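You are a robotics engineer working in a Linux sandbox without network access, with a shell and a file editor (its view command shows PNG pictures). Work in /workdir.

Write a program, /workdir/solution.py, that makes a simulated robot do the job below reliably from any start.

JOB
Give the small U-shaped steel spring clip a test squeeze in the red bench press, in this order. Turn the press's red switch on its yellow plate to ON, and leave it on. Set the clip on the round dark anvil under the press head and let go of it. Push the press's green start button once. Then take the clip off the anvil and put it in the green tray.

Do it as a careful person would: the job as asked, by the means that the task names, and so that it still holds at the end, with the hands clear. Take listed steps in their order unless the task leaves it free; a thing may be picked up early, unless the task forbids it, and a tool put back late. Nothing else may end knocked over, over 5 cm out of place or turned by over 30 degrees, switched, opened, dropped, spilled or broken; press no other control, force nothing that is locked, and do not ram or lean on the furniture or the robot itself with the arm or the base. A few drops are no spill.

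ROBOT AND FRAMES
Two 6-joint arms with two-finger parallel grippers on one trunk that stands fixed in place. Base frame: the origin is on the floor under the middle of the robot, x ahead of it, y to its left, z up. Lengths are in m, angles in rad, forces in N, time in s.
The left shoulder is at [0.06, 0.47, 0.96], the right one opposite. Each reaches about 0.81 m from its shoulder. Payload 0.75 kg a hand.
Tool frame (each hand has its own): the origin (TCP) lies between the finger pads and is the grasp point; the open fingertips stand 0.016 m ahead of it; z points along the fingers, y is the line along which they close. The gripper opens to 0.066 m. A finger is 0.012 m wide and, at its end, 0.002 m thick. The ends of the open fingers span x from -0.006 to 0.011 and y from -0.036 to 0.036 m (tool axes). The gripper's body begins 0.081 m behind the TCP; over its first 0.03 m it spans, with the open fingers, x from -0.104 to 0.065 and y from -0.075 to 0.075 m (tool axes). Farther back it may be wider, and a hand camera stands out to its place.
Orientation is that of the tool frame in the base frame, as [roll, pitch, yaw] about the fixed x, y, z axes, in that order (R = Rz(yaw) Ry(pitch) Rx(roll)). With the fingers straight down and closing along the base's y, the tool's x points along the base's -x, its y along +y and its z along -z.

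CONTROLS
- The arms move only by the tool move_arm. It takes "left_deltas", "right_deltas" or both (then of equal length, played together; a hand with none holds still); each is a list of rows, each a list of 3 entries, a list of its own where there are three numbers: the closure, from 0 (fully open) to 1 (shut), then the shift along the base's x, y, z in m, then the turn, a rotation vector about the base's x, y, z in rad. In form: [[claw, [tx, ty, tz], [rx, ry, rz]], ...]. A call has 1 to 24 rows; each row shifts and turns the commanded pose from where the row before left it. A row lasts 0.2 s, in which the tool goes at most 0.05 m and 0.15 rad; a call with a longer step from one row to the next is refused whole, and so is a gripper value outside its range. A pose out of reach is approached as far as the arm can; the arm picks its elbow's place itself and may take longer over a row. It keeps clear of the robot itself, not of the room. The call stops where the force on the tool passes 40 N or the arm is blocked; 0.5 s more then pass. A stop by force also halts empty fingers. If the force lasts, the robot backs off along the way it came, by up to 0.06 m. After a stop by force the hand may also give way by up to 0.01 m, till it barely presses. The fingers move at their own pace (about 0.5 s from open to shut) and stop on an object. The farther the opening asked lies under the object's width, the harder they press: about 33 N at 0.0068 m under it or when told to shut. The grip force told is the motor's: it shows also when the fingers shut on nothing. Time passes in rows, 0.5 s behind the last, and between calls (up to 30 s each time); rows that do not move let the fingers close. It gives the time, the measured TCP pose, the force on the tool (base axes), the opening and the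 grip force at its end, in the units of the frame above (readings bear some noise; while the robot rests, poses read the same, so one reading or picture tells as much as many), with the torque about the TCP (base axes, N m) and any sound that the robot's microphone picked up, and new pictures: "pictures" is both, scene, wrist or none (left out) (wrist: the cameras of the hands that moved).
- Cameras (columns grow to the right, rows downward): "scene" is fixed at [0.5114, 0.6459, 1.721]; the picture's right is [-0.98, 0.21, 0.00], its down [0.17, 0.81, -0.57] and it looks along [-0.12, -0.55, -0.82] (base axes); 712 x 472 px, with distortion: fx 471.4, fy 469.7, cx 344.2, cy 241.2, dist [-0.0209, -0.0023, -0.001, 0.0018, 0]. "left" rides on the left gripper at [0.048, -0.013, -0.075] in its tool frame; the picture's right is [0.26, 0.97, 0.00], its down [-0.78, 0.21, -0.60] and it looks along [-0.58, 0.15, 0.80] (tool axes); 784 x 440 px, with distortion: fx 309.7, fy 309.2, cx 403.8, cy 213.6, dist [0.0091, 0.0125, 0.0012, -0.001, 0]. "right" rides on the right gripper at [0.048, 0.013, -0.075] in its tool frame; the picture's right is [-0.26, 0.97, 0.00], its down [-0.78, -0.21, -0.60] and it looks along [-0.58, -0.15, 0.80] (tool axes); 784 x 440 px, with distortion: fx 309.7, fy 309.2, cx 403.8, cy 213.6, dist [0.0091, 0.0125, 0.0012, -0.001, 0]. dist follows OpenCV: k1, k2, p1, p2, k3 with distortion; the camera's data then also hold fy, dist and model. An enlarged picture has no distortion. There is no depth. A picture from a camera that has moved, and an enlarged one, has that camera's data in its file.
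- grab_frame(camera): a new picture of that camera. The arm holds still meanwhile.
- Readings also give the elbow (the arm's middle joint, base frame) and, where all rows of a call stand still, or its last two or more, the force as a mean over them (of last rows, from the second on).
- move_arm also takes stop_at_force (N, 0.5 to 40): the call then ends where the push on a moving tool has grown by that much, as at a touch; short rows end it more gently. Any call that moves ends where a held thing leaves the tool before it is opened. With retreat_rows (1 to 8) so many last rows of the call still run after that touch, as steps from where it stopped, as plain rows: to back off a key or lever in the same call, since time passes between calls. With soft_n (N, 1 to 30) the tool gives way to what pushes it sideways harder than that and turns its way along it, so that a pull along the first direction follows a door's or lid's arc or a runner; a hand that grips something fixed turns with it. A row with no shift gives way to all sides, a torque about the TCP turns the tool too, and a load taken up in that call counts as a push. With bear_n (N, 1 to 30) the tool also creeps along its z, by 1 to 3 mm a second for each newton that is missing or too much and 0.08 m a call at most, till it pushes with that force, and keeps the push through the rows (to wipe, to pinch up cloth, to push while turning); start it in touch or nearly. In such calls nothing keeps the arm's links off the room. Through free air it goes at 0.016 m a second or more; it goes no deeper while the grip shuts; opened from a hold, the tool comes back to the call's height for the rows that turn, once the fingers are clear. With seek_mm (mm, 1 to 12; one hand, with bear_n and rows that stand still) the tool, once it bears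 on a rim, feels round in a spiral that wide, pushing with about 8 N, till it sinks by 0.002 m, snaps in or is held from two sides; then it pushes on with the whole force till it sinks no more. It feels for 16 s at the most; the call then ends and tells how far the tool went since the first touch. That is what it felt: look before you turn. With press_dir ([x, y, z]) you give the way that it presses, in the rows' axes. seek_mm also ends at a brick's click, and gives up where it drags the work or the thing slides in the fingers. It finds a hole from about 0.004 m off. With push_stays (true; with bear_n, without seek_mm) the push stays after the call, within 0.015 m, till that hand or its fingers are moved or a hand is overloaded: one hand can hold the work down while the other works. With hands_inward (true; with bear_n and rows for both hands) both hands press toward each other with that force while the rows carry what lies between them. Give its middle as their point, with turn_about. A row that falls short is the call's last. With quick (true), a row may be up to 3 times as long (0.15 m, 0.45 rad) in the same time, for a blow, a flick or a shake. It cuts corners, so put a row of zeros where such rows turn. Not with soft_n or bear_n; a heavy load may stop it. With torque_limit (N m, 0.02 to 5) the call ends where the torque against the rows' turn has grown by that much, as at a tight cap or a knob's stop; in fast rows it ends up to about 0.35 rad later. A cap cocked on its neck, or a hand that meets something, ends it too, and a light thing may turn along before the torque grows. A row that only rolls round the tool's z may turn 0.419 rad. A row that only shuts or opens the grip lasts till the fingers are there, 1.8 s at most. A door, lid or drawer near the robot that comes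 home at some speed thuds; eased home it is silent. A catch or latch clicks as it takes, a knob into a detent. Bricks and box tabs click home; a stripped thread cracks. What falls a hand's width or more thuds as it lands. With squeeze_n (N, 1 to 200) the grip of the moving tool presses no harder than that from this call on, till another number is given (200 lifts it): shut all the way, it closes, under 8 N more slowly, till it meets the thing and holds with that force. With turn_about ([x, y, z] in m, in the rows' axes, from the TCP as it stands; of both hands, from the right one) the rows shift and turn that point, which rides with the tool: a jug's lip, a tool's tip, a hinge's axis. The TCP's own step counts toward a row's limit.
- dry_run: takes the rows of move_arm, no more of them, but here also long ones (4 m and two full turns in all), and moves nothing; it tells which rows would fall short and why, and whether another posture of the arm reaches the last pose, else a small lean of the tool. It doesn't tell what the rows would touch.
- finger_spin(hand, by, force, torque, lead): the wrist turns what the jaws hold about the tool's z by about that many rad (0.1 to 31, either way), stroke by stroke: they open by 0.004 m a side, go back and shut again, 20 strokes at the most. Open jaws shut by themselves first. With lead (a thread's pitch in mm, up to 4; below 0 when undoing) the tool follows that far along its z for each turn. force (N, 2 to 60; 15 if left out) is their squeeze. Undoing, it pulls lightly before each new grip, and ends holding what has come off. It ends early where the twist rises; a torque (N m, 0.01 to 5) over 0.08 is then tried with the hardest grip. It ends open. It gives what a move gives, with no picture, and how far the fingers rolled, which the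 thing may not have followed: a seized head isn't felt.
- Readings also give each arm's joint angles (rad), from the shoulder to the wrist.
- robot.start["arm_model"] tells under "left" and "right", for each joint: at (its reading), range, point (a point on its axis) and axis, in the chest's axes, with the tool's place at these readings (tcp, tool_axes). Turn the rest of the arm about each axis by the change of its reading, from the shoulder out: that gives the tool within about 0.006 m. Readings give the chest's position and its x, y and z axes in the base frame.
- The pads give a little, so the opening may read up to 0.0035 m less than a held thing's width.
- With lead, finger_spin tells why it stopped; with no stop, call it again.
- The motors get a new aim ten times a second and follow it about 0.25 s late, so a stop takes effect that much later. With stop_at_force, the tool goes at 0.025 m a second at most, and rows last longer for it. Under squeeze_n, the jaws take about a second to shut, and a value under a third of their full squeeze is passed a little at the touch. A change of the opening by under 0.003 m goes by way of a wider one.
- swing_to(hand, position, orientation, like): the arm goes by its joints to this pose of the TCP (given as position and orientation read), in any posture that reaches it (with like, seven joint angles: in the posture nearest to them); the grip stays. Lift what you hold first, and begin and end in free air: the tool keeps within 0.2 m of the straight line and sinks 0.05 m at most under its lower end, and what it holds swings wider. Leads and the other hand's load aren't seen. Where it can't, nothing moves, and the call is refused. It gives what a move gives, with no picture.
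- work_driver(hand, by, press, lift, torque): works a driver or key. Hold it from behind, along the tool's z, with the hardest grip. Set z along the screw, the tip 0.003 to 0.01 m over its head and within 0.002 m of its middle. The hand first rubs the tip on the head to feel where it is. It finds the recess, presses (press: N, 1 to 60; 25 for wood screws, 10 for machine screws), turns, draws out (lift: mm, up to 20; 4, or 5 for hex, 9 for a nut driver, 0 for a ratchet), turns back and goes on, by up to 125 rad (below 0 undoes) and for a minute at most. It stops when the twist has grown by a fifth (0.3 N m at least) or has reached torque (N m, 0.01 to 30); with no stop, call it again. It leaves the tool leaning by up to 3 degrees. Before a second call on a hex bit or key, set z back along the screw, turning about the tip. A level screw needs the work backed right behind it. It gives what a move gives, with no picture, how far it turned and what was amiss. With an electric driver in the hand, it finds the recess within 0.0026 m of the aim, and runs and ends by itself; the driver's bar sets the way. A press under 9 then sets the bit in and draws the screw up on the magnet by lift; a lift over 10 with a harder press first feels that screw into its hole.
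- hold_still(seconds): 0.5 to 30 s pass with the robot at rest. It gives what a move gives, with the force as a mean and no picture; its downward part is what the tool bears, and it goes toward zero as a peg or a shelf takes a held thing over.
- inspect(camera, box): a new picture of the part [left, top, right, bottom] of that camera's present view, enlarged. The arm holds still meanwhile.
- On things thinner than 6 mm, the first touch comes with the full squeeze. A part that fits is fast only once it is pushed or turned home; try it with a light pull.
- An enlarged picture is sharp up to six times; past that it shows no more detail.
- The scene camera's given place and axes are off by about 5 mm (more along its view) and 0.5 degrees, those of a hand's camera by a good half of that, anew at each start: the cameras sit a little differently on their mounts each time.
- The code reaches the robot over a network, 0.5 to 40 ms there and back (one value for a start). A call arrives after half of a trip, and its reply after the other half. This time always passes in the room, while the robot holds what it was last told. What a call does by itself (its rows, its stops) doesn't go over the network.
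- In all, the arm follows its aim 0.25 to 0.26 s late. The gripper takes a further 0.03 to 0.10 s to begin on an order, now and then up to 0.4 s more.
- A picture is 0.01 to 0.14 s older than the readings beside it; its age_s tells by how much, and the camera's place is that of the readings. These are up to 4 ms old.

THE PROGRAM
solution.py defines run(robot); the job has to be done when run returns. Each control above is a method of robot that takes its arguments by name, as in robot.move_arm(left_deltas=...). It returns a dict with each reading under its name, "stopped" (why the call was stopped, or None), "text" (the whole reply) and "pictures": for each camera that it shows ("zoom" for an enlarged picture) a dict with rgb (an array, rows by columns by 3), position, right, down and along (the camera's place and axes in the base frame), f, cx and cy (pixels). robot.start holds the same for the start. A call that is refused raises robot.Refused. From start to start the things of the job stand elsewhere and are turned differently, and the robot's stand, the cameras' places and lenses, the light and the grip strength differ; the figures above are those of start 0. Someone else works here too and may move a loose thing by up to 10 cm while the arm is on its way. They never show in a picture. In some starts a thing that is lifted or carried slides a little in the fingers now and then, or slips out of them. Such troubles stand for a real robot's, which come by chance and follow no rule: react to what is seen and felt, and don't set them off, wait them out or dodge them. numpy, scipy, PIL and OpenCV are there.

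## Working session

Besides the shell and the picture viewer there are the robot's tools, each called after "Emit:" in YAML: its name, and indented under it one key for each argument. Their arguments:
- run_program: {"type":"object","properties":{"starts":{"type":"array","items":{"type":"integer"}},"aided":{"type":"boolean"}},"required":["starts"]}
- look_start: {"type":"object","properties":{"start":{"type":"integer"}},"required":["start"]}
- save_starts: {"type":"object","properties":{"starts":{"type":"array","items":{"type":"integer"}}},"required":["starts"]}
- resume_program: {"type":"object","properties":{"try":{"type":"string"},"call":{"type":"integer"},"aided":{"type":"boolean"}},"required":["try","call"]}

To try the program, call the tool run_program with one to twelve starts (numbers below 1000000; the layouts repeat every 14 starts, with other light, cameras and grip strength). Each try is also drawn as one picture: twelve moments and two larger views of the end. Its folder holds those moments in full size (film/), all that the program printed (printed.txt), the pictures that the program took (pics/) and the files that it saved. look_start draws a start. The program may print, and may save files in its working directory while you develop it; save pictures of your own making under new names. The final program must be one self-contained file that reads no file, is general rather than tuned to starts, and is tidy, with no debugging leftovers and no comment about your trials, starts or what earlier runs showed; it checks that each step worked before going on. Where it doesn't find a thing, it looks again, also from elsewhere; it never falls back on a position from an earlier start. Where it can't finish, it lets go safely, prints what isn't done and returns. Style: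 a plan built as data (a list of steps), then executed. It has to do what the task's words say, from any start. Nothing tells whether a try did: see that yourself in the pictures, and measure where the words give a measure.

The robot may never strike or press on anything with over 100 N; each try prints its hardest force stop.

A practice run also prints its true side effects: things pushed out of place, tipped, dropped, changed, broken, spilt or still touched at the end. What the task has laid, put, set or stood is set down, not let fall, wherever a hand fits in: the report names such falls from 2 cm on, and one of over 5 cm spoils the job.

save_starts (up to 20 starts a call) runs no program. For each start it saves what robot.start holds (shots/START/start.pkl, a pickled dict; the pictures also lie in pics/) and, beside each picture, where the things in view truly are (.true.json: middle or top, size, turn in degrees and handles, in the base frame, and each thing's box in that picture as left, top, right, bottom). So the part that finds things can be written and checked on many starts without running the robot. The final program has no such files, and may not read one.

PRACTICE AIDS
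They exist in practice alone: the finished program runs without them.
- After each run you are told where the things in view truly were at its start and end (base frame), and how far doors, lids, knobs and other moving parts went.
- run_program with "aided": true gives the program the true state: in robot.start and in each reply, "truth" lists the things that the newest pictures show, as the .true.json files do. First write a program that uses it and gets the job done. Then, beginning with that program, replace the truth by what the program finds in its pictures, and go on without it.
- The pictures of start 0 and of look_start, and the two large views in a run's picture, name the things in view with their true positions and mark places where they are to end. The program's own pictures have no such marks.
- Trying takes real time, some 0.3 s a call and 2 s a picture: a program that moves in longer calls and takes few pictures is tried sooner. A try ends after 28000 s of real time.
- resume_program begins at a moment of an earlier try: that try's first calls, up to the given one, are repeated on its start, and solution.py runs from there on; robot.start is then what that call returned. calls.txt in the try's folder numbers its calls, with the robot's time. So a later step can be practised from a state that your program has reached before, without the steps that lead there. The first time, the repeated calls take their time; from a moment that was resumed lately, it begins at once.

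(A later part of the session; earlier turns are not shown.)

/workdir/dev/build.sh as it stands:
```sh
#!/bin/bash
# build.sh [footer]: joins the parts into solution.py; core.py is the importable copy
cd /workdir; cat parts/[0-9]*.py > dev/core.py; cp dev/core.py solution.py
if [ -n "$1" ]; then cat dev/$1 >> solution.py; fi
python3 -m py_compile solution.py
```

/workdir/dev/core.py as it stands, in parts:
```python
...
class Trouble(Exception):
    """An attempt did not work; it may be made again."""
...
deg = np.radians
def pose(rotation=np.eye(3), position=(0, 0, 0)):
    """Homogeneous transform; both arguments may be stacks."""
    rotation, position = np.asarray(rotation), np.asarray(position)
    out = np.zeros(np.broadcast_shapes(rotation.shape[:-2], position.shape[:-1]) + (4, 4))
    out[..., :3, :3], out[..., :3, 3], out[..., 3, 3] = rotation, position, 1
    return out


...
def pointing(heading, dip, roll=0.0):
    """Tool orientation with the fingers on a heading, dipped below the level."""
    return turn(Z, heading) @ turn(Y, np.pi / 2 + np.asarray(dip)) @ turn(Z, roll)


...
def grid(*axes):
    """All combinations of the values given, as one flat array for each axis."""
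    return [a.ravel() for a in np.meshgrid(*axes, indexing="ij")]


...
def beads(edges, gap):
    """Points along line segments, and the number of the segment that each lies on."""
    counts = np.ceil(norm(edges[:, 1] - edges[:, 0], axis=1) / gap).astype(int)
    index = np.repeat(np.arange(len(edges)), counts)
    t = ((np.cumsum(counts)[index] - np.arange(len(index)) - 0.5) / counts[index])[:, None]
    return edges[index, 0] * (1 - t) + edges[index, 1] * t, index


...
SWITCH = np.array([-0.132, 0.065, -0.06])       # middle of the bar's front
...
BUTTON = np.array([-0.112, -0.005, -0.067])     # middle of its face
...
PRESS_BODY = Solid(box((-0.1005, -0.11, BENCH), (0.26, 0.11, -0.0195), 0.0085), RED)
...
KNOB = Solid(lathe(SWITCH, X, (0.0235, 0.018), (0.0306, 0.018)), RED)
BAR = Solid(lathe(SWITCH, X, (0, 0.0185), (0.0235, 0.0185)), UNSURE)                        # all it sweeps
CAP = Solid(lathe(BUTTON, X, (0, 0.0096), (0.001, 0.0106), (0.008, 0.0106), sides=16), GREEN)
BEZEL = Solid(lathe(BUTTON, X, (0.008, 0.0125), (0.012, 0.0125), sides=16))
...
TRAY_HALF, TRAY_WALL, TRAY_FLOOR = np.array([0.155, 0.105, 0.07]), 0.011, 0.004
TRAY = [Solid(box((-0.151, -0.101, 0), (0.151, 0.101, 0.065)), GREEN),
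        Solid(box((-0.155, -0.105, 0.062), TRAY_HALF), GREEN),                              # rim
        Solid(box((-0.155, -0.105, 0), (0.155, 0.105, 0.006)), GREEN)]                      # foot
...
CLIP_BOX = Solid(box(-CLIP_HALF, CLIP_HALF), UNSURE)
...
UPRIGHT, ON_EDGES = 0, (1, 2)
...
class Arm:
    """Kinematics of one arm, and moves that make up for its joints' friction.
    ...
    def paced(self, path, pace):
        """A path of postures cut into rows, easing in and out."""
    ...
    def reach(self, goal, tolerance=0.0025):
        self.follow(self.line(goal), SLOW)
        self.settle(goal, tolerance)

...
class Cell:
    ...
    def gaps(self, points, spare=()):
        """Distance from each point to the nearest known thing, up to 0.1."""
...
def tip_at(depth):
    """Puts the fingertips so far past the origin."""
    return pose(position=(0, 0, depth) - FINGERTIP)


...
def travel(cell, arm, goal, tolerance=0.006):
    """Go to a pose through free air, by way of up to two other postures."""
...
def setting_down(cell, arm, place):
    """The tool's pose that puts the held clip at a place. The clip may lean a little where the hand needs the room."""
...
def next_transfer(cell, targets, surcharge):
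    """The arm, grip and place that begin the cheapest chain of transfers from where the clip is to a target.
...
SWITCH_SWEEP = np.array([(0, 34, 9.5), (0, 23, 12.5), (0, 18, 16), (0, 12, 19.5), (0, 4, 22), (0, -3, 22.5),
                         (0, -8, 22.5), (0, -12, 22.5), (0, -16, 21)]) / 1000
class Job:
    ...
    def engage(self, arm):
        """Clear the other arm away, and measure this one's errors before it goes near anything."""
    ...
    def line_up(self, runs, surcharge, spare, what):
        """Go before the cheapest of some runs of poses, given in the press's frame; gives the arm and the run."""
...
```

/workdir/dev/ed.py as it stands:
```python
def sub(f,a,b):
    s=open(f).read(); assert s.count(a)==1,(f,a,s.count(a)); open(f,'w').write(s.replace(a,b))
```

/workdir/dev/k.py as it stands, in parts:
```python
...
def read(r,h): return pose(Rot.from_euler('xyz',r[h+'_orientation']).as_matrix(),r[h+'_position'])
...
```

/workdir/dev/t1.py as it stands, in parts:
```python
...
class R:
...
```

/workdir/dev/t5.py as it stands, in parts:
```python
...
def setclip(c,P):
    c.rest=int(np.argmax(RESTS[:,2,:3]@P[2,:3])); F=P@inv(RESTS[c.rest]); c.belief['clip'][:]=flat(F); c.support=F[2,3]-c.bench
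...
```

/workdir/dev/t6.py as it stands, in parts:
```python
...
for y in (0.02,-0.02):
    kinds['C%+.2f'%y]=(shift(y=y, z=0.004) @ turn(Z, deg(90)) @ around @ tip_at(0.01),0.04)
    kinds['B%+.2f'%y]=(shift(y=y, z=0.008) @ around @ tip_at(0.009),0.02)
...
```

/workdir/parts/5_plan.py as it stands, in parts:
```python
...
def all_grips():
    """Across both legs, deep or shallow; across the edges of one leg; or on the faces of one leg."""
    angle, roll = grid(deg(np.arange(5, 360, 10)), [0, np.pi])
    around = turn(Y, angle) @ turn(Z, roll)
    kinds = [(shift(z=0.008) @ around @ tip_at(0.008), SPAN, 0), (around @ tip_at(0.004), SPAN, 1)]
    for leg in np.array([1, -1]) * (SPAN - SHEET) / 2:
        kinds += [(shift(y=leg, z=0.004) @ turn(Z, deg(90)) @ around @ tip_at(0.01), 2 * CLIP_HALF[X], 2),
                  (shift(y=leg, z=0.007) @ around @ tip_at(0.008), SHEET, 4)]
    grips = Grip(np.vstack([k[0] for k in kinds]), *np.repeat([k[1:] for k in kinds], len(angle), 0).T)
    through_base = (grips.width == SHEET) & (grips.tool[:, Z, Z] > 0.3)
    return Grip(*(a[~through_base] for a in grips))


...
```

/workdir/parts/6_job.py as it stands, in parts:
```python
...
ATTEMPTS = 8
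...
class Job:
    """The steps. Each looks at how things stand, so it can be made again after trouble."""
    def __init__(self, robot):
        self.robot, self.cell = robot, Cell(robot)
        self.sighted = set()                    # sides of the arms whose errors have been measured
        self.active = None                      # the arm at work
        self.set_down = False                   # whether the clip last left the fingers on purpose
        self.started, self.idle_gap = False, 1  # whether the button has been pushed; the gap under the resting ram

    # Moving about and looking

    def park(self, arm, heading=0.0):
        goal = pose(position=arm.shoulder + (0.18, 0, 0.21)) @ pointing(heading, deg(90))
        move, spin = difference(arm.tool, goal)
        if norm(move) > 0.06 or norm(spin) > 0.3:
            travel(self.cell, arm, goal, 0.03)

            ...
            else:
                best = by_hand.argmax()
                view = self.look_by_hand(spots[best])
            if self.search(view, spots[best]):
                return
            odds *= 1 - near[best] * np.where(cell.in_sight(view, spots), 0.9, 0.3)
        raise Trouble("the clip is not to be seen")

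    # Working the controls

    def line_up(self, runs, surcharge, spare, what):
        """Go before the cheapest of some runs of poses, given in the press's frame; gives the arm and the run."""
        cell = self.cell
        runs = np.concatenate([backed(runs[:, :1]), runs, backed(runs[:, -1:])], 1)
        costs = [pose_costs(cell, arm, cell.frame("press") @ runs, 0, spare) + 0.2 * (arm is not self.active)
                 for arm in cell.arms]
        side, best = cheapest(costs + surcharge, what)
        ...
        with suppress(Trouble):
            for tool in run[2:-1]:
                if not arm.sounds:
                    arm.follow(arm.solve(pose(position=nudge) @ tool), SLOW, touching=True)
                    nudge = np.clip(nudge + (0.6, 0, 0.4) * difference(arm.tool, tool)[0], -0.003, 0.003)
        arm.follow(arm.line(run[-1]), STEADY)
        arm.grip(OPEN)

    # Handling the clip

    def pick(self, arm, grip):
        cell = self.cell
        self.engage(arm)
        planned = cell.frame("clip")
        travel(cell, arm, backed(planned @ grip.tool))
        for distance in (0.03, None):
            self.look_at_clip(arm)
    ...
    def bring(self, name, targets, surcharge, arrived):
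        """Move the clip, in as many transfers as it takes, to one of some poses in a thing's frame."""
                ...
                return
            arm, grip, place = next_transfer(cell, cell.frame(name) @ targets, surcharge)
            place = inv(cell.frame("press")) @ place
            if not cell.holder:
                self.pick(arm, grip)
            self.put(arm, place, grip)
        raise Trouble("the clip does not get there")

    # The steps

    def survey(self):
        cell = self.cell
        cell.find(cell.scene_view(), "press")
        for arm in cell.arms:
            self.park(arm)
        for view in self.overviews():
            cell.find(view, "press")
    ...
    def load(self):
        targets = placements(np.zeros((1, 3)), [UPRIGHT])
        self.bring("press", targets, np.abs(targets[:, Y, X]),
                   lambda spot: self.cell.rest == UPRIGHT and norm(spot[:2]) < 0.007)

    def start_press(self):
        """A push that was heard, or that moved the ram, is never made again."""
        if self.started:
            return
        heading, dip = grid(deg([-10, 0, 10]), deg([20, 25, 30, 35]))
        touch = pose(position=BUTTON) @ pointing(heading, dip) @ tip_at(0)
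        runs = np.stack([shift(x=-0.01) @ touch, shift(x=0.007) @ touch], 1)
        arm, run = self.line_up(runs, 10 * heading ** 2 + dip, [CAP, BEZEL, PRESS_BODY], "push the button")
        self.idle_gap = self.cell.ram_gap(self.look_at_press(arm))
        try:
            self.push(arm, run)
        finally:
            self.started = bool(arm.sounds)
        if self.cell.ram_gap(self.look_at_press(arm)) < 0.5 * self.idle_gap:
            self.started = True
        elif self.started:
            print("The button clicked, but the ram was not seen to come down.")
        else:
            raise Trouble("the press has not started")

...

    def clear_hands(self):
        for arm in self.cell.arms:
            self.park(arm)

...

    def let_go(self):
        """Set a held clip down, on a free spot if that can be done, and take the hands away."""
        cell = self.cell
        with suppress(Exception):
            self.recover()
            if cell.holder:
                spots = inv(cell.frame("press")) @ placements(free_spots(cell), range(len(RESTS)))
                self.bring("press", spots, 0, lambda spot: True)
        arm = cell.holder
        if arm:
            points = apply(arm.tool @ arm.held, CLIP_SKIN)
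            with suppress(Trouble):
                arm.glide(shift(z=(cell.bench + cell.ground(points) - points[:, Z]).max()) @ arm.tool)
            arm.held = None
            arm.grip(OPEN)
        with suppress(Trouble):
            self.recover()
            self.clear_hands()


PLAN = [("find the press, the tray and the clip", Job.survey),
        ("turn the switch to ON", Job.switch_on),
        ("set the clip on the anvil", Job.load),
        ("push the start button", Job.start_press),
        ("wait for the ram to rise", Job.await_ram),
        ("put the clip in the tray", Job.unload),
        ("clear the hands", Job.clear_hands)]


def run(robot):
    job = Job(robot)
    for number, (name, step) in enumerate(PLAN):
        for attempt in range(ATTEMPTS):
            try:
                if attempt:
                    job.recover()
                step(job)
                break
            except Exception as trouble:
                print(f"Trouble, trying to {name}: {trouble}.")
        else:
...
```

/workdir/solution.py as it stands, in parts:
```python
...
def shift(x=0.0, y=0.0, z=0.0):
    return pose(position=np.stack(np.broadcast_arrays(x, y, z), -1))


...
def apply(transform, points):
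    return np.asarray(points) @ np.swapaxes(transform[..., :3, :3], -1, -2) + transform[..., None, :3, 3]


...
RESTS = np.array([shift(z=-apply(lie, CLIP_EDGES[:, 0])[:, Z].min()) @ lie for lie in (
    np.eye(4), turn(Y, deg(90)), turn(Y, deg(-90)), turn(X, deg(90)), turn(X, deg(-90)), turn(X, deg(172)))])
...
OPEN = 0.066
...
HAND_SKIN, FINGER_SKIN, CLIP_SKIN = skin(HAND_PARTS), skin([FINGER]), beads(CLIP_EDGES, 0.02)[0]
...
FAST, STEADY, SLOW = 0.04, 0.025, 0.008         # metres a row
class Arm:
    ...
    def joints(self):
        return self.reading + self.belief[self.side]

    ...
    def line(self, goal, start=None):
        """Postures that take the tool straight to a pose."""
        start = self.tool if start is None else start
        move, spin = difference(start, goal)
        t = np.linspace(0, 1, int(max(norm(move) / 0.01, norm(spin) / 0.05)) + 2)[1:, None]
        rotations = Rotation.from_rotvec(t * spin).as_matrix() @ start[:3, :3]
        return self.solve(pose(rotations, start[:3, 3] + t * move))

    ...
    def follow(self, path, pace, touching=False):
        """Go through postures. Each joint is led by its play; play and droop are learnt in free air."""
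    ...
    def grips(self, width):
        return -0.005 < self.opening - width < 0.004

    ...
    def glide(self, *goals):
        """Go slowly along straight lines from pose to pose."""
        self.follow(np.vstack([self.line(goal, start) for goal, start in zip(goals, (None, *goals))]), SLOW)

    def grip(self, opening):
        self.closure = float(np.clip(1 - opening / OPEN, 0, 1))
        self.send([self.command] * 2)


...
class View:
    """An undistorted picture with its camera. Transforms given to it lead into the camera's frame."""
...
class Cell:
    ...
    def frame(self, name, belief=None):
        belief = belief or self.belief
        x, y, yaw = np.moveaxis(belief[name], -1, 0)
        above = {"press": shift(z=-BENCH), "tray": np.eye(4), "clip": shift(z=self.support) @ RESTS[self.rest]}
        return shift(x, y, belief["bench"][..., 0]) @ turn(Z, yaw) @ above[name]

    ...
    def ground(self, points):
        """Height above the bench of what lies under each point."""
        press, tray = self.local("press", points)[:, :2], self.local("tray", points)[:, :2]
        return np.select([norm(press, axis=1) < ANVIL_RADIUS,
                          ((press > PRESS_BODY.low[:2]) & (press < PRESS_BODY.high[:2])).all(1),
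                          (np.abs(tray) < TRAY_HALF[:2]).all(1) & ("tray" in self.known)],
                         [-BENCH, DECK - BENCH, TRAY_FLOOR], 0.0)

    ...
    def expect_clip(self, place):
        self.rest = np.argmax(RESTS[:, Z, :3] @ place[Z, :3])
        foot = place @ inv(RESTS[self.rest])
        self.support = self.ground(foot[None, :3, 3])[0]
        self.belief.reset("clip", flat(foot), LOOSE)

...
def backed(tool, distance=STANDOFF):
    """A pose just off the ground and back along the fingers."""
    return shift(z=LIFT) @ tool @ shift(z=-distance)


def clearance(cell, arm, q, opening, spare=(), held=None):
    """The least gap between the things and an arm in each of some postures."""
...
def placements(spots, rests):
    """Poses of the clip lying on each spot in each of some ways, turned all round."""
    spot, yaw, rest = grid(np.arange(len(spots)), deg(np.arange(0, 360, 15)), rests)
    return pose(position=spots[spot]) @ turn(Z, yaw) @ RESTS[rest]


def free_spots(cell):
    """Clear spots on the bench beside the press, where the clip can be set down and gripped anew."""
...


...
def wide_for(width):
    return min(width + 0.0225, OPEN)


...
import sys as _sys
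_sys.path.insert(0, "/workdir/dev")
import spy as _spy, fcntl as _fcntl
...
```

Emit:
run_program:
  starts: [56,57,58,59,60,62]
  aided: true

```text
start 56: the program ran to its end; ended at 218 s after 126 calls; force stops 0; side effects: none; picture: runs/025_start56/film.png
truly, at the start (base frame, m): rivet press power switch middle [0.397, -0.105, 0.9], turned to 0.0 degrees (shut 0.0, open 90.0); u-shaped spacer middle [0.445, 0.052, 0.881], turned 97.0 degrees; rivet anvil top [0.51, -0.17, 0.96], turned -90.0 degrees; rivet press start button middle [0.403, -0.175, 0.893], slid to -0.0 (shut 0.0, open 0.004); kit tray top [0.636, 0.287, 0.864], turned 101.0 degrees; rivet snap middle [0.51, -0.17, 1.101], slid to 0.0 (shut 0.0, open 0.054)
truly, at the end (base frame, m): rivet press power switch middle [0.397, -0.105, 0.9], turned to 90.0 degrees (shut 0.0, open 90.0); u-shaped spacer middle [0.637, 0.285, 0.885], turned 147.0 degrees; rivet anvil top [0.51, -0.17, 0.96], turned -90.0 degrees; rivet press start button middle [0.403, -0.175, 0.893], slid to -0.0 (shut 0.0, open 0.004); kit tray top [0.636, 0.287, 0.864], turned 101.0 degrees; rivet snap middle [0.51, -0.17, 1.101], slid to 0.0 (shut 0.0, open 0.054)
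truly, parts that move: rivet press power switch turns from 0 (shut) to 90 (open) degrees: 0 at the start, 0 to 90 on the way, 90 at the end; rivet press start button slides from 0 (shut) to 4 (open) mm: -0 at the start, -0 to 4 on the way, -0 at the end; rivet snap slides from 0 (shut) to 54 (open) mm: 0 at the start, 0 to 52.3 on the way, 0 at the end; hinge leaves drawer slides from 0 (shut) to 368 (open) mm: 0 at the start, 0 to 0 on the way, 0 at the end; u bolts drawer slides from 0 (shut) to 368 (open) mm: 0 at the start, 0 to 0 on the way, 0 at the end
SCENARIO False
Done.

start 57: the program ran to its end; ended at 150 s after 89 calls; force stops 0; side effects: none; picture: runs/025_start57/film.png
truly, at the start (base frame, m): rivet press power switch middle [0.297, 0.045, 0.9], turned to 0.0 degrees (shut 0.0, open 90.0); u-shaped spacer middle [0.321, 0.19, 0.881], turned 40.0 degrees; rivet anvil top [0.41, -0.02, 0.96], turned -90.0 degrees; rivet press start button middle [0.303, -0.025, 0.893], slid to -0.0 (shut 0.0, open 0.004); kit tray top [0.565, 0.517, 0.864], turned -57.0 degrees; rivet snap middle [0.41, -0.02, 1.101], slid to 0.0 (shut 0.0, open 0.054); kit tray middle [0.565, 0.517, 0.895], turned -57.0 degrees
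truly, at the end (base frame, m): rivet press power switch middle [0.297, 0.045, 0.9], turned to 90.0 degrees (shut 0.0, open 90.0); u-shaped spacer middle [0.608, 0.454, 0.885], turned 124.0 degrees; rivet anvil top [0.41, -0.02, 0.96], turned -90.0 degrees; rivet press start button middle [0.303, -0.025, 0.893], slid to -0.0 (shut 0.0, open 0.004); kit tray top [0.565, 0.517, 0.864], turned -57.0 degrees; kit tray middle [0.565, 0.517, 0.895], turned -57.0 degrees
truly, parts that move: rivet press power switch turns from 0 (shut) to 90 (open) degrees: 0 at the start, 0 to 90 on the way, 90 at the end; rivet press start button slides from 0 (shut) to 4 (open) mm: -0 at the start, -0 to 3.9 on the way, -0 at the end; rivet snap slides from 0 (shut) to 54 (open) mm: 0 at the start, 0 to 52.3 on the way, 0 at the end; hinge leaves drawer slides from 0 (shut) to 368 (open) mm: 0 at the start, 0 to 0 on the way, 0 at the end; u bolts drawer slides from 0 (shut) to 368 (open) mm: 0 at the start, 0 to 0 on the way, 0 at the end
SCENARIO False
Done.

start 58: the program ran to its end; ended at 95 s after 70 calls; force stops 0; side effects: none; picture: runs/025_start58/film.png
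truly, at the start (base frame, m): rivet press power switch middle [0.397, -0.055, 0.9], turned to 0.0 degrees (shut 0.0, open 90.0); u-shaped spacer middle [0.366, 0.217, 0.881], turned 48.0 degrees; rivet anvil top [0.51, -0.12, 0.96], turned -90.0 degrees; rivet press start button middle [0.403, -0.125, 0.893], slid to -0.0 (shut 0.0, open 0.004); kit tray top [0.608, 0.451, 0.864], turned 104.0 degrees; rivet snap middle [0.51, -0.12, 1.101], slid to 0.0 (shut 0.0, open 0.054)
truly, at the end (base frame, m): rivet press power switch middle [0.397, -0.055, 0.9], turned to 90.0 degrees (shut 0.0, open 90.0); u-shaped spacer middle [0.366, 0.217, 0.881], turned 48.0 degrees; rivet anvil top [0.51, -0.12, 0.96], turned -90.0 degrees; rivet press start button middle [0.403, -0.125, 0.893], slid to -0.0 (shut 0.0, open 0.004); kit tray top [0.608, 0.451, 0.864], turned 104.0 degrees; rivet snap middle [0.51, -0.12, 1.101], slid to 0.0 (shut 0.0, open 0.054)
truly, parts that move: rivet press power switch turns from 0 (shut) to 90 (open) degrees: 0 at the start, 0 to 90 on the way, 90 at the end; rivet press start button slides from 0 (shut) to 4 (open) mm: -0 at the start, -0 to -0 on the way, -0 at the end; rivet snap slides from 0 (shut) to 54 (open) mm: 0 at the start, 0 to 0 on the way, 0 at the end; hinge leaves drawer slides from 0 (shut) to 368 (open) mm: 0 at the start, 0 to 0 on the way, 0 at the end; u bolts drawer slides from 0 (shut) to 368 (open) mm: 0 at the start, 0 to 0 on the way, 0 at the end
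SCENARIO BLIND
Trouble, trying to set the clip on the anvil: the clip is not where it should be.
Trouble, trying to set the clip on the anvil: the clip is not to be seen.
Not done: set the clip on the anvil; push the start button; wait for the ram to rise; put the clip in the tray; clear the hands

start 59: the program ran to its end; ended at 274 s after 148 calls; force stops 0; side effects: none; picture: runs/025_start59/film.png
truly, at the start (base frame, m): rivet press power switch middle [0.397, -0.005, 0.9], turned to 0.0 degrees (shut 0.0, open 90.0); u-shaped spacer middle [0.521, 0.214, 0.881], turned -163.0 degrees; rivet anvil top [0.51, -0.07, 0.96], turned -90.0 degrees; rivet press start button middle [0.403, -0.075, 0.893], slid to -0.0 (shut 0.0, open 0.004); kit tray top [0.725, 0.442, 0.864], turned -122.0 degrees; rivet snap middle [0.51, -0.07, 1.101], slid to 0.0 (shut 0.0, open 0.054)
truly, at the end (base frame, m): rivet press power switch middle [0.397, -0.005, 0.9], turned to 90.0 degrees (shut 0.0, open 90.0); u-shaped spacer middle [0.654, 0.397, 0.885], turned -31.0 degrees; rivet anvil top [0.51, -0.07, 0.96], turned -90.0 degrees; rivet press start button middle [0.403, -0.075, 0.893], slid to -0.0 (shut 0.0, open 0.004); kit tray top [0.725, 0.442, 0.864], turned -122.0 degrees
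truly, parts that move: rivet press power switch turns from 0 (shut) to 90 (open) degrees: 0 at the start, 0 to 90 on the way, 90 at the end; rivet press start button slides from 0 (shut) to 4 (open) mm: -0 at the start, -0 to 4 on the way, -0 at the end; rivet snap slides from 0 (shut) to 54 (open) mm: 0 at the start, 0 to 52.3 on the way, 0 at the end; hinge leaves drawer slides from 0 (shut) to 368 (open) mm: 0 at the start, 0 to 0 on the way, 0 at the end; u bolts drawer slides from 0 (shut) to 368 (open) mm: 0 at the start, 0 to 0 on the way, 0 at the end
SCENARIO started and abs(tx)<0.09 and abs(ty)<0.05
DROP at press [0.146, 0.505, 0.001] tray [-0.044, 0.05, 0.101]
Trouble, trying to put the clip in the tray: the clip has slipped.
Done.

start 60: the program ran to its end; ended at 148 s after 87 calls; force stops 0; side effects: none; picture: runs/025_start60/film.png
truly, at the start (base frame, m): rivet press power switch middle [0.297, -0.155, 0.9], turned to 0.0 degrees (shut 0.0, open 90.0); u-shaped spacer middle [0.384, 0.006, 0.881], turned 113.0 degrees; rivet anvil top [0.41, -0.22, 0.96], turned -90.0 degrees; rivet press start button middle [0.303, -0.225, 0.893], slid to -0.0 (shut 0.0, open 0.004); kit tray top [0.576, 0.252, 0.864], turned -167.0 degrees; rivet snap middle [0.41, -0.22, 1.101], slid to 0.0 (shut 0.0, open 0.054); kit tray middle [0.576, 0.252, 0.895], turned -167.0 degrees
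truly, at the end (base frame, m): rivet press power switch middle [0.297, -0.155, 0.9], turned to 90.0 degrees (shut 0.0, open 90.0); u-shaped spacer middle [0.346, -0.226, 0.961], turned -180.0 degrees; rivet anvil top [0.41, -0.22, 0.96], turned -90.0 degrees; rivet press start button middle [0.303, -0.225, 0.893], slid to -0.0 (shut 0.0, open 0.004); kit tray top [0.576, 0.252, 0.864], turned -167.0 degrees; rivet snap middle [0.41, -0.22, 1.101], slid to 0.0 (shut 0.0, open 0.054)
truly, parts that move: rivet press power switch turns from 0 (shut) to 90 (open) degrees: 0 at the start, 0 to 90 on the way, 90 at the end; rivet press start button slides from 0 (shut) to 4 (open) mm: -0 at the start, -0 to -0 on the way, -0 at the end; rivet snap slides from 0 (shut) to 54 (open) mm: 0 at the start, 0 to 0 on the way, 0 at the end; hinge leaves drawer slides from 0 (shut) to 368 (open) mm: 0 at the start, 0 to 0 on the way, 0 at the end
SCENARIO STUCK
Trouble, trying to set the clip on the anvil: the left arm was stopped in row 12 (left hand): the held thing left the tool; the commanded pose is now the measured one.
Trouble, trying to set the clip on the anvil: made-up trouble.
Not done: set the clip on the anvil; push the start button; wait for the ram to rise; put the clip in the tray; clear the hands

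start 62: the program ran to its end; ended at 217 s after 118 calls; force stops 0; side effects: none; picture: runs/025_start62/film.png
truly, at the start (base frame, m): rivet press power switch middle [0.397, -0.005, 0.9], turned to 0.0 degrees (shut 0.0, open 90.0); u-shaped spacer middle [0.358, 0.127, 0.881], turned 81.0 degrees; rivet anvil top [0.51, -0.07, 0.96], turned -90.0 degrees; rivet press start button middle [0.403, -0.075, 0.893], slid to -0.0 (shut 0.0, open 0.004); kit tray top [0.719, 0.298, 0.864], turned -138.0 degrees; rivet snap middle [0.51, -0.07, 1.101], slid to 0.0 (shut 0.0, open 0.054)
truly, at the end (base frame, m): rivet press power switch middle [0.397, -0.005, 0.9], turned to 90.0 degrees (shut 0.0, open 90.0); u-shaped spacer middle [0.689, 0.273, 0.885], turned 132.0 degrees; rivet anvil top [0.51, -0.07, 0.96], turned -90.0 degrees; rivet press start button middle [0.403, -0.075, 0.893], slid to -0.0 (shut 0.0, open 0.004); kit tray top [0.719, 0.298, 0.864], turned -138.0 degrees
truly, parts that move: rivet press power switch turns from 0 (shut) to 90 (open) degrees: 0 at the start, 0 to 90 on the way, 90 at the end; rivet press start button slides from 0 (shut) to 4 (open) mm: -0 at the start, -0 to 4 on the way, -0 at the end; rivet snap slides from 0 (shut) to 54 (open) mm: 0 at the start, 0 to 52.3 on the way, 0 at the end; hinge leaves drawer slides from 0 (shut) to 368 (open) mm: 0 at the start, 0 to 0 on the way, 0 at the end; u bolts drawer slides from 0 (shut) to 368 (open) mm: 0 at the start, 0 to 0 on the way, 0 at the end
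SCENARIO False
Done.
```

```bash
cd /workdir; cat > /tmp/e.py <<'EOF'
import sys; sys.path.insert(0,'/workdir/dev')
from ed import sub
f='parts/6_job.py'; s=open(f).read()
a=s.index('    def clear_hands(self):')
s=s[:a]+'''    def let_go(self):
        """Set down a clip that is still held: on a free spot if that can be done, else straight below."""
        cell = self.cell
        if cell.holder:
            spots = inv(cell.frame("press")) @ placements(free_spots(cell), range(len(RESTS)))
            with suppress(Trouble):
                self.bring("press", spots, np.zeros(len(spots)), lambda spot: True)
        arm = cell.holder
        if arm:
            points = apply(arm.tool @ arm.held, CLIP_SKIN)
            with suppress(Trouble):
                arm.glide(shift(z=(cell.bench + cell.ground(points) - points[:, Z]).max()) @ arm.tool)
            arm.held = None
            arm.grip(wide_for(arm.width))
            self.recover()

    def clear_hands(self):
        for arm in self.cell.arms:
            self.park(arm)

    # Carrying the steps out

    def recover(self):
        """After trouble: see whether the clip is still held, and draw back out of a tight place."""
        cell, arm = self.cell, self.active
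        if arm is None:
            return
        arm.sore.append(arm.joints)
        if arm.held is not None:
            place, arm.held = arm.tool @ arm.held, None
            with suppress(Trouble):
                arm.grip(0)
            if arm.grips(arm.width):
                arm.held = inv(arm.tool) @ place
            else:
                cell.expect_clip(place)
        if clearance(cell, arm, arm.joints[None], arm.opening, held=arm.held) < 0.035:
            path = arm.line(backed(arm.tool))
            arm.follow(np.vstack([arm.joints, path[np.isfinite(path).all(1)]]), SLOW)
        if arm.held is None and arm.closure:
            arm.grip(OPEN)

    def carry_out(self, name, step):
        """Attempt a step till it works; tells whether it did."""
        for _ in range(ATTEMPTS):
            try:
                if self.troubled:
                    self.recover()
                self.troubled = False
                step(self)
                return True
            except Exception as trouble:
                self.troubled = True
                print(f"Trouble, trying to {name}: {trouble}.")
        return False


PLAN = [("find the press, the tray and the clip", Job.survey),
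        ("turn the switch to ON", Job.switch_on),
        ("set the clip on the anvil", Job.load),
        ("push the start button", Job.start_press),
        ("wait for the ram to rise", Job.await_ram),
        ("put the clip in the tray", Job.unload)]
ENDING = [("let go of the clip", Job.let_go),           # these follow however far the plan got
          ("clear the hands", Job.clear_hands)]


def run(robot):
    job = Job(robot)
    for number, (name, step) in enumerate(PLAN):
        if not job.carry_out(name, step):
            job.undone += [name for name, _ in PLAN[number:]]
            break
    job.undone += [name for name, step in ENDING if not job.carry_out(name, step)]
    print(f"Not done: {'; '.join(job.undone)}." if job.undone else "Done.")
'''
open(f,'w').write(s)
sub(f,'''            print("The button clicked, but the ram was not seen to come down.")''','''            self.undone.append("the squeeze (the button clicked, but the ram was not seen to come down)")''')
sub(f,'''the gap under the resting ram
''','''the gap under the resting ram
        self.troubled, self.undone = False, []  # whether the last attempt failed; what has been given up
''')
import glob
for p in sorted(glob.glob('parts/*.py')):
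    s=open(p).read().rstrip('\n')+('\n' if '6_job' in p else '\n\n\n'); open(p,'w').write(s)
EOF
python3 /tmp/e.py; bash dev/build.sh; awk 'length>120{print FILENAME": "FNR": "length}' solution.py; cat > dev/lint.py <<'EOF'
import ast,re,collections,sys
s=open('/workdir/solution.py').read(); t=ast.parse(s)
names=collections.Counter(re.findall(r'[A-Za-z_]\w*',re.sub(r'""".*?"""|#[^\n]*','',s,flags=re.S)))
print('once:',[n for n in {x.id for x in ast.walk(t) if isinstance(x,ast.Name) and isinstance(x.ctx,ast.Store)}|{x.name for x in ast.walk(t) if isinstance(x,(ast.FunctionDef,ast.ClassDef))}|{x.attr for x in ast.walk(t) if isinstance(x,ast.Attribute) and isinstance(x.ctx,ast.Store)}|{a.asname or a.name for x in ast.walk(t) if isinstance(x,(ast.Import,ast.ImportFrom)) for a in x.names} if names[n]==1])
for f in ast.walk(t):
    if isinstance(f,ast.FunctionDef):
        st={x.id for x in ast.walk(f) if isinstance(x,ast.Name) and isinstance(x.ctx,ast.Store)}|{a.arg for a in f.args.args}
        ld={x.id for x in ast.walk(f) if isinstance(x,ast.Name) and isinstance(x.ctx,ast.Load)}
        if st-ld-{'_','self'}: print(f.name,'unused',st-ld-{'_','self'})
top={x.name for x in t.body if isinstance(x,(ast.FunctionDef,ast.ClassDef))}
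for f in ast.walk(t):
    if isinstance(f,ast.FunctionDef):
        st={x.id for x in ast.walk(f) if isinstance(x,ast.Name) and isinstance(x.ctx,ast.Store)}|{a.arg for a in f.args.args}
        if st&top: print(f.name,'shadows',st&top)
EOF
python3 dev/lint.py; grep -n "\.scene\b" solution.py; wc solution.py
```

```text
once: ['__getitem__']
all_grips shadows {'leg'}
push shadows {'run'}
switch_on shadows {'run'}
start_press shadows {'run'}
745:        self.scene = View(robot.start["pictures"]["scene"])
 1595  9358 80315 solution.py
```

```bash
cd /workdir; cat > /tmp/e.py <<'EOF'
import sys,re; sys.path.insert(0,'/workdir/dev')
from ed import sub
sub('parts/4_cell.py','''        self.scene = View(robot.start["pictures"]["scene"])
''','')
s=open('parts/5_plan.py').read()
s=s.replace('for leg in np.array([1, -1])','for y in np.array([1, -1])').replace('shift(y=leg, ','shift(y=y, '); open('parts/5_plan.py','w').write(s)
s=open('parts/6_job.py').read(); a,b=s.index('    # Working the controls'),s.index('    # Carrying the steps out')
mid=s[a:b]
i,j=mid.index('    # Handling the clip'),mid.index('    # The steps')
ren=lambda t:re.sub(r'\bruns\b','strokes',re.sub(r'\brun\b','stroke',t))
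mid=ren(mid[:i])+mid[i:j]+ren(mid[j:])
open('parts/6_job.py','w').write(s[:a]+mid+s[b:])
EOF
python3 /tmp/e.py; bash dev/build.sh; python3 dev/lint.py; awk 'length>120{print FILENAME": "FNR": "length}' solution.py; sed -n '/# Working the controls/,/# Handling the clip/p' solution.py; cat dev/t5.py; python3 - <<'EOF'
import json,glob,numpy as np
for i in range(14):
    T={}
    for f in sorted(glob.glob(f'/workdir/shots/{i}/pics/*.true.json')):
        d=json.load(open(f)); d=d if isinstance(d,list) else d.get('things',d)
        for t in d: T.setdefault(t['name'],{}).update(t)
    a=np.array(T['rivet anvil']['top']); tr=T['kit tray']; c=T['u-shaped spacer']
    print(i,a[:2],'tray',(np.array(tr.get('top',tr.get('centre')))-a)[:2].round(3),tr['yaw'],'clip',(np.array(c['centre'])-a)[:2].round(3),c['yaw'],[k for k in T if not k.startswith(('rivet','kit','u-sh'))])
EOF
```

```text
once: ['run', '__getitem__']
    # Working the controls

    def line_up(self, strokes, surcharge, spare, what):
        """Go before the cheapest of some strokes of poses, given in the press's frame; gives the arm and the stroke."""
        cell = self.cell
        strokes = np.concatenate([backed(strokes[:, :1]), strokes, backed(strokes[:, -1:])], 1)
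        costs = [pose_costs(cell, arm, cell.frame("press") @ strokes, 0, spare) + 0.2 * (arm is not self.active)
                 for arm in cell.arms]
        side, best = cheapest(costs + surcharge, what)
        self.engage(cell.arms[side])
        travel(cell, cell.arms[side], cell.frame("press") @ strokes[best, 0])
        return cell.arms[side], strokes[best]

    def push(self, arm, stroke):
        """Take the shut fingers through a stroke till the control is heard or holds them up, and draw back."""
        stroke, nudge = self.cell.frame("press") @ stroke, np.zeros(3)
        arm.sounds.clear()
        arm.grip(0)
        arm.glide(stroke[0], stroke[1])
        arm.settle(stroke[1], 0.0018)
        with suppress(Trouble):
            for tool in stroke[2:-1]:
                if not arm.sounds:
                    arm.follow(arm.solve(pose(position=nudge) @ tool), SLOW, touching=True)
                    nudge = np.clip(nudge + (0.6, 0, 0.4) * difference(arm.tool, tool)[0], -0.003, 0.003)
        arm.follow(arm.line(stroke[-1]), STEADY)
        arm.grip(OPEN)

    # Handling the clip
from t1 import *
def truecell(i):
    c=Cell(R(pickle.load(open(f'shots/{i}/start.pkl','rb')))); T=truth(i)
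    a=T['rivet anvil']['top'] if 'rivet anvil' in T else np.array(T['rivet snap']['centre']); t=T['kit tray']; p=t.get('top') or t['centre']; u=T['u-shaped spacer']
    c.belief['press'][:]=a[0],a[1],0; c.belief['tray'][:]=p[0],p[1],deg(t['yaw']); c.belief['clip'][:]=*u['centre'][:2],deg(u['yaw']); c.known={'press','tray','clip'}
    return c
def desc(c,arm,g,P):
    o=[]
    for F in (c.frame('clip'),P):
        T=F@g.tool; q=arm.solve(T); o.append('(%.2f,%.2f) h%4.0f d%3.0f %s s%.1f c%2.0f'%(T[0,3],T[1,3],np.degrees(np.arctan2(T[1,2],T[0,2])),np.degrees(np.arcsin(-T[2,2])),'F' if T[2,0]>0 else 'U',arm.strain(q),1e3*clearance(c,arm,q,wide_for(g.width),[CLIP_BOX])))
    return f'{arm.side[0]} w{g.width*1e3:.0f} k{g.cost} '+' -> '.join(o)
def setclip(c,P):
    c.rest=int(np.argmax(RESTS[:,2,:3]@P[2,:3])); F=P@inv(RESTS[c.rest]); c.belief['clip'][:]=flat(F); c.support=F[2,3]-c.bench
if __name__=='__main__':
  for i in (map(int,sys.argv[1:]) if len(sys.argv)>1 else range(14)):
    c=truecell(i); print('start',i,c.belief['press'][:2]*100,len(free_spots(c)))
    anv=placements(c.frame('press')[None,:3,3],[UPRIGHT])
    tr=placements(apply(c.frame('tray'),np.stack(grid([-0.08,0,0.08],[-0.035,0.035],[TRAY_FLOOR]),-1)),[UPRIGHT])
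    for tg in (anv,tr):
        for k in range(5):
            t=time.time()
            try: arm,g,P=next_transfer(c,tg,0)
            except Trouble as e: print('  ',e); setclip(c,tg[0]); break
            print('  ',desc(c,arm,g,P),'t %.1f'%(time.time()-t)); setclip(c,P)
            if (np.abs(tg-P).max((1,2))<1e-6).any(): break
0 [ 0.51 -0.17] tray [0.126 0.457] 101.0 clip [-0.065  0.222] 97.0 []
1 [ 0.41 -0.02] tray [0.155 0.537] -57.0 clip [-0.089  0.21 ] 40.0 []
2 [ 0.51 -0.12] tray [0.098 0.571] 104.0 clip [-0.144  0.337] 48.0 []
3 [ 0.51 -0.07] tray [0.215 0.512] -122.0 clip [0.011 0.284] -163.0 []
4 [ 0.41 -0.22] tray [0.166 0.472] -167.0 clip [-0.026  0.226] 113.0 ['oil dip pot', 'paint rag']
5 [ 0.61 -0.22] tray [0.16  0.567] -114.0 clip [-0.079  0.368] -107.0 []
6 [ 0.51 -0.07] tray [0.209 0.368] -138.0 clip [-0.152  0.197] 81.0 []
7 [ 0.51 -0.22] tray [0.121 0.517] 175.0 clip [0.051 0.164] 70.0 []
8 [ 0.56 -0.07] tray [0.044 0.557] -116.0 clip [-0.1    0.288] -1.0 []
9 [ 0.51 -0.12] tray [0.227 0.436] 146.0 clip [-0.052  0.204] 132.0 []
10 [ 0.51 -0.22] tray [0.247 0.514] -54.0 clip [-0.13   0.399] -69.0 []
11 [ 0.51 -0.17] tray [0.263 0.49 ] 0.0 clip [0.053 0.316] -26.0 []
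12 [ 0.51 -0.22] tray [0.034 0.421] 51.0 clip [-0.002  0.179] -50.0 []
13 [ 0.51 -0.12] tray [0.13  0.489] 97.0 clip [-0.148  0.295] -116.0 []
```

```bash
cd /workdir; sed -i 's/Go before the cheapest of some strokes of poses, given in the press.s frame; gives the arm and the stroke./Go before the cheapest of some strokes (runs of poses in the press'"'"'s frame); gives the arm and the stroke./' parts/6_job.py; bash dev/build.sh; awk 'length>120{print FILENAME": "FNR": "length}' solution.py; cat > dev/t29.py <<'EOF'
# planner on made-up layouts, with ideal arms
from t5 import *
import core
seed=int(sys.argv[1]); rng=np.random.default_rng(seed)
st=pickle.load(open('shots/0/start.pkl','rb'))
T=dict(t=0)
def follow(arm,path,pace,touching=False):
    path=np.atleast_2d(path)
    if not np.isfinite(path).all(): raise Trouble('out of reach')
    T['t']+=0.2*len(arm.paced(np.vstack([arm.joints,path]),pace))+1; arm.reading=path[-1]
Arm.follow=follow
def grip(arm,o): arm.opening=arm.width if o==0 and T.get('w') else o; T['t']+=1.5
class Rb(R):
    pass
for n in range(int(sys.argv[2])):
    job=Job(R(st)); c=job.cell
    while True:
        p=np.array([rng.choice([.41,.46,.51,.56,.61]),rng.choice(np.arange(-.27,.04,.05))]); c.belief['press'][:]=*p,0
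        t=p+(rng.uniform(.02,.28),rng.uniform(.35,.6)); c.belief['tray'][:]=*t,rng.uniform(-3.14,3.14); c.known={'press'}
        if c.gaps(apply(c.frame('tray'),beads(TRAY[1].edges,.02)[0])).min()<.04 or t[0]>.80: continue
        u=p+(rng.uniform(-.16,.07),rng.uniform(.155,.41)); c.known={'press','tray'}
        if c.gaps(np.array([[*u,c.bench+.06]]))[0]>.052 and c.ground(np.array([[*u,c.bench]]))[0]==0: break
    c.belief['clip'][:]=*u,rng.uniform(-3.14,3.14); c.known={'press','tray','clip'}; T['t']=0
    head='%d.%d press %s tray %s %.0f clip %s %.0f'%(seed,n,p.round(2).tolist(),(t-p).round(2).tolist(),np.degrees(c.belief['tray'][2]),(u-p).round(2).tolist(),np.degrees(c.belief['clip'][2])); out=[]
    c.sight_press=lambda v:True; c.hand_view=lambda a:None
    def chain(tg,su):
        for k in range(6):
            arm,g,P=next_transfer(c,tg,su); job.engage(arm); G=c.frame('clip')@g.tool
            travel(c,arm,backed(G)); arm.reach(backed(G,.03)); arm.reach(G); gap=clearance(c,arm,arm.joints[None],wide_for(g.width),[CLIP_BOX])[0]
            c.known.discard('clip'); arm.held,arm.width,arm.opening=inv(g.tool),g.width,g.width
            arm.glide(backed(G,0),backed(G)); travel(c,arm,backed(P@g.tool)); G=setting_down(c,arm,P); arm.reach(backed(G,.025)); arm.reach(G)
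            gap=min(gap,clearance(c,arm,arm.joints[None],wide_for(g.width))[0])
            arm.held,arm.opening=None,OPEN; arm.glide(backed(G,.015),backed(G)); setclip(c,P); c.known.add('clip'); T['t']+=8
            out.append('%s%.0f/%.0f'%(arm.side[0],g.width*1e3,gap*1e3))
            if (np.abs(tg-P).max((1,2))<1e-6).any(): return
        raise Trouble('loop')
    try:
        for arm in c.arms: job.park(arm)
        heading, dip, roll = grid(deg([-20, -10, 0, 10]), deg([35, 45, 55]), [0, np.pi])
        s=pose(position=SWITCH + SWITCH_SWEEP) @ (pointing(heading, dip, roll) @ tip_at(0.014))[:, None]
        arm,s=job.line_up(s,4 * (heading - deg(-10)) ** 2 + 4 * (dip - deg(45)) ** 2,[BAR,KNOB],'switch'); out.append('S'+arm.side[0]); T['t']+=18
        a=placements(np.zeros((1,3)),[UPRIGHT]); chain(c.frame('press')@a,np.abs(a[:,1,0]))
        heading, dip = grid(deg([-10, 0, 10]), deg([20, 25, 30, 35])); touch = pose(position=BUTTON) @ pointing(heading, dip) @ tip_at(0)
        arm,s=job.line_up(np.stack([shift(x=-0.01) @ touch, shift(x=0.007) @ touch], 1), 10 * heading ** 2 + dip, [CAP, BEZEL, PRESS_BODY], "button"); out.append('B%s@%.0f'%(arm.side[0],T['t']+8))
        tr=placements(np.stack(grid([-0.08,-.04,0,.04,0.08],[-0.035,0,0.035],[TRAY_FLOOR]),-1),[UPRIGHT]); chain(c.frame('tray')@tr,5*norm(tr[:,:2,3],axis=1))
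        job.clear_hands()
    except Trouble as e: out.append('TROUBLE '+str(e))
    print(head,'|',' '.join(out),flush=True)
EOF
cd dev; sed -n 1,8p t1.py; cd ..; (timeout 560 python3 dev/t29.py 1 45 > /tmp/o1.txt 2>&1 & timeout 560 python3 dev/t29.py 2 45 > /tmp/o2.txt 2>&1; wait); cat /tmp/o1.txt /tmp/o2.txt | wc -l; cat /tmp/o1.txt /tmp/o2.txt | grep -E "TROUBLE|Error|/[0-6]( |$)|@(1[6-9]|2)[0-9]"; cat /tmp/o1.txt /tmp/o2.txt | grep -oE "[lr](2|18)/" | sort | uniq -c
```

```text
import sys,pickle,json,time; sys.path.insert(0,'/workdir/dev')
from core import *
import core
np.set_printoptions(precision=1,suppress=True,linewidth=170)
class R:
    def __init__(s,start): s.start=start
    def grab_frame(s,camera): return s.start
def truth(i): return {t['name']:t for t in json.load(open(f'shots/{i}/pics/000_scene.true.json'))['things']}
90
1.6 press [0.56, -0.12] tray [0.22, 0.39] 115 clip [-0.0, 0.36] -111 | Sr l44/24 r44/12 Br@133 r44/12 l44/6
1.7 press [0.61, -0.22] tray [0.08, 0.51] 110 clip [0.06, 0.19] -6 | Sr TROUBLE there is no way to move the clip on from where it is
1.10 press [0.56, -0.27] tray [0.18, 0.45] 81 clip [-0.01, 0.26] 132 | Sr l44/24 r44/12 Br@127 r44/12 l44/4
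2.15 press [0.51, -0.27] tray [0.26, 0.52] -106 clip [-0.1, 0.27] 115 | Sr l44/24 r44/12 Br@128 r44/12 l44/3
2.20 press [0.56, -0.27] tray [0.21, 0.36] 72 clip [-0.09, 0.28] 141 | Sr l44/24 r44/12 Br@126 TROUBLE there is no way to move the clip on from where it is
2.21 press [0.61, -0.22] tray [0.14, 0.44] -111 clip [-0.05, 0.2] 108 | Sr l44/24 r44/12 Br@146 r44/12 l44/4
      5 l18/
      1 r18/
```

```bash
cd /workdir; ls; wc -l solution.py parts/*; python3 dev/lint.py
```

```text
__pycache__
dev
parts
pics
runs
shots
solution.py
start0
  1594 solution.py
   236 parts/1_shapes.py
   184 parts/2_arm.py
   302 parts/3_view.py
   319 parts/4_cell.py
   197 parts/5_plan.py
   356 parts/6_job.py
  3188 total
once: ['run', '__getitem__']
```

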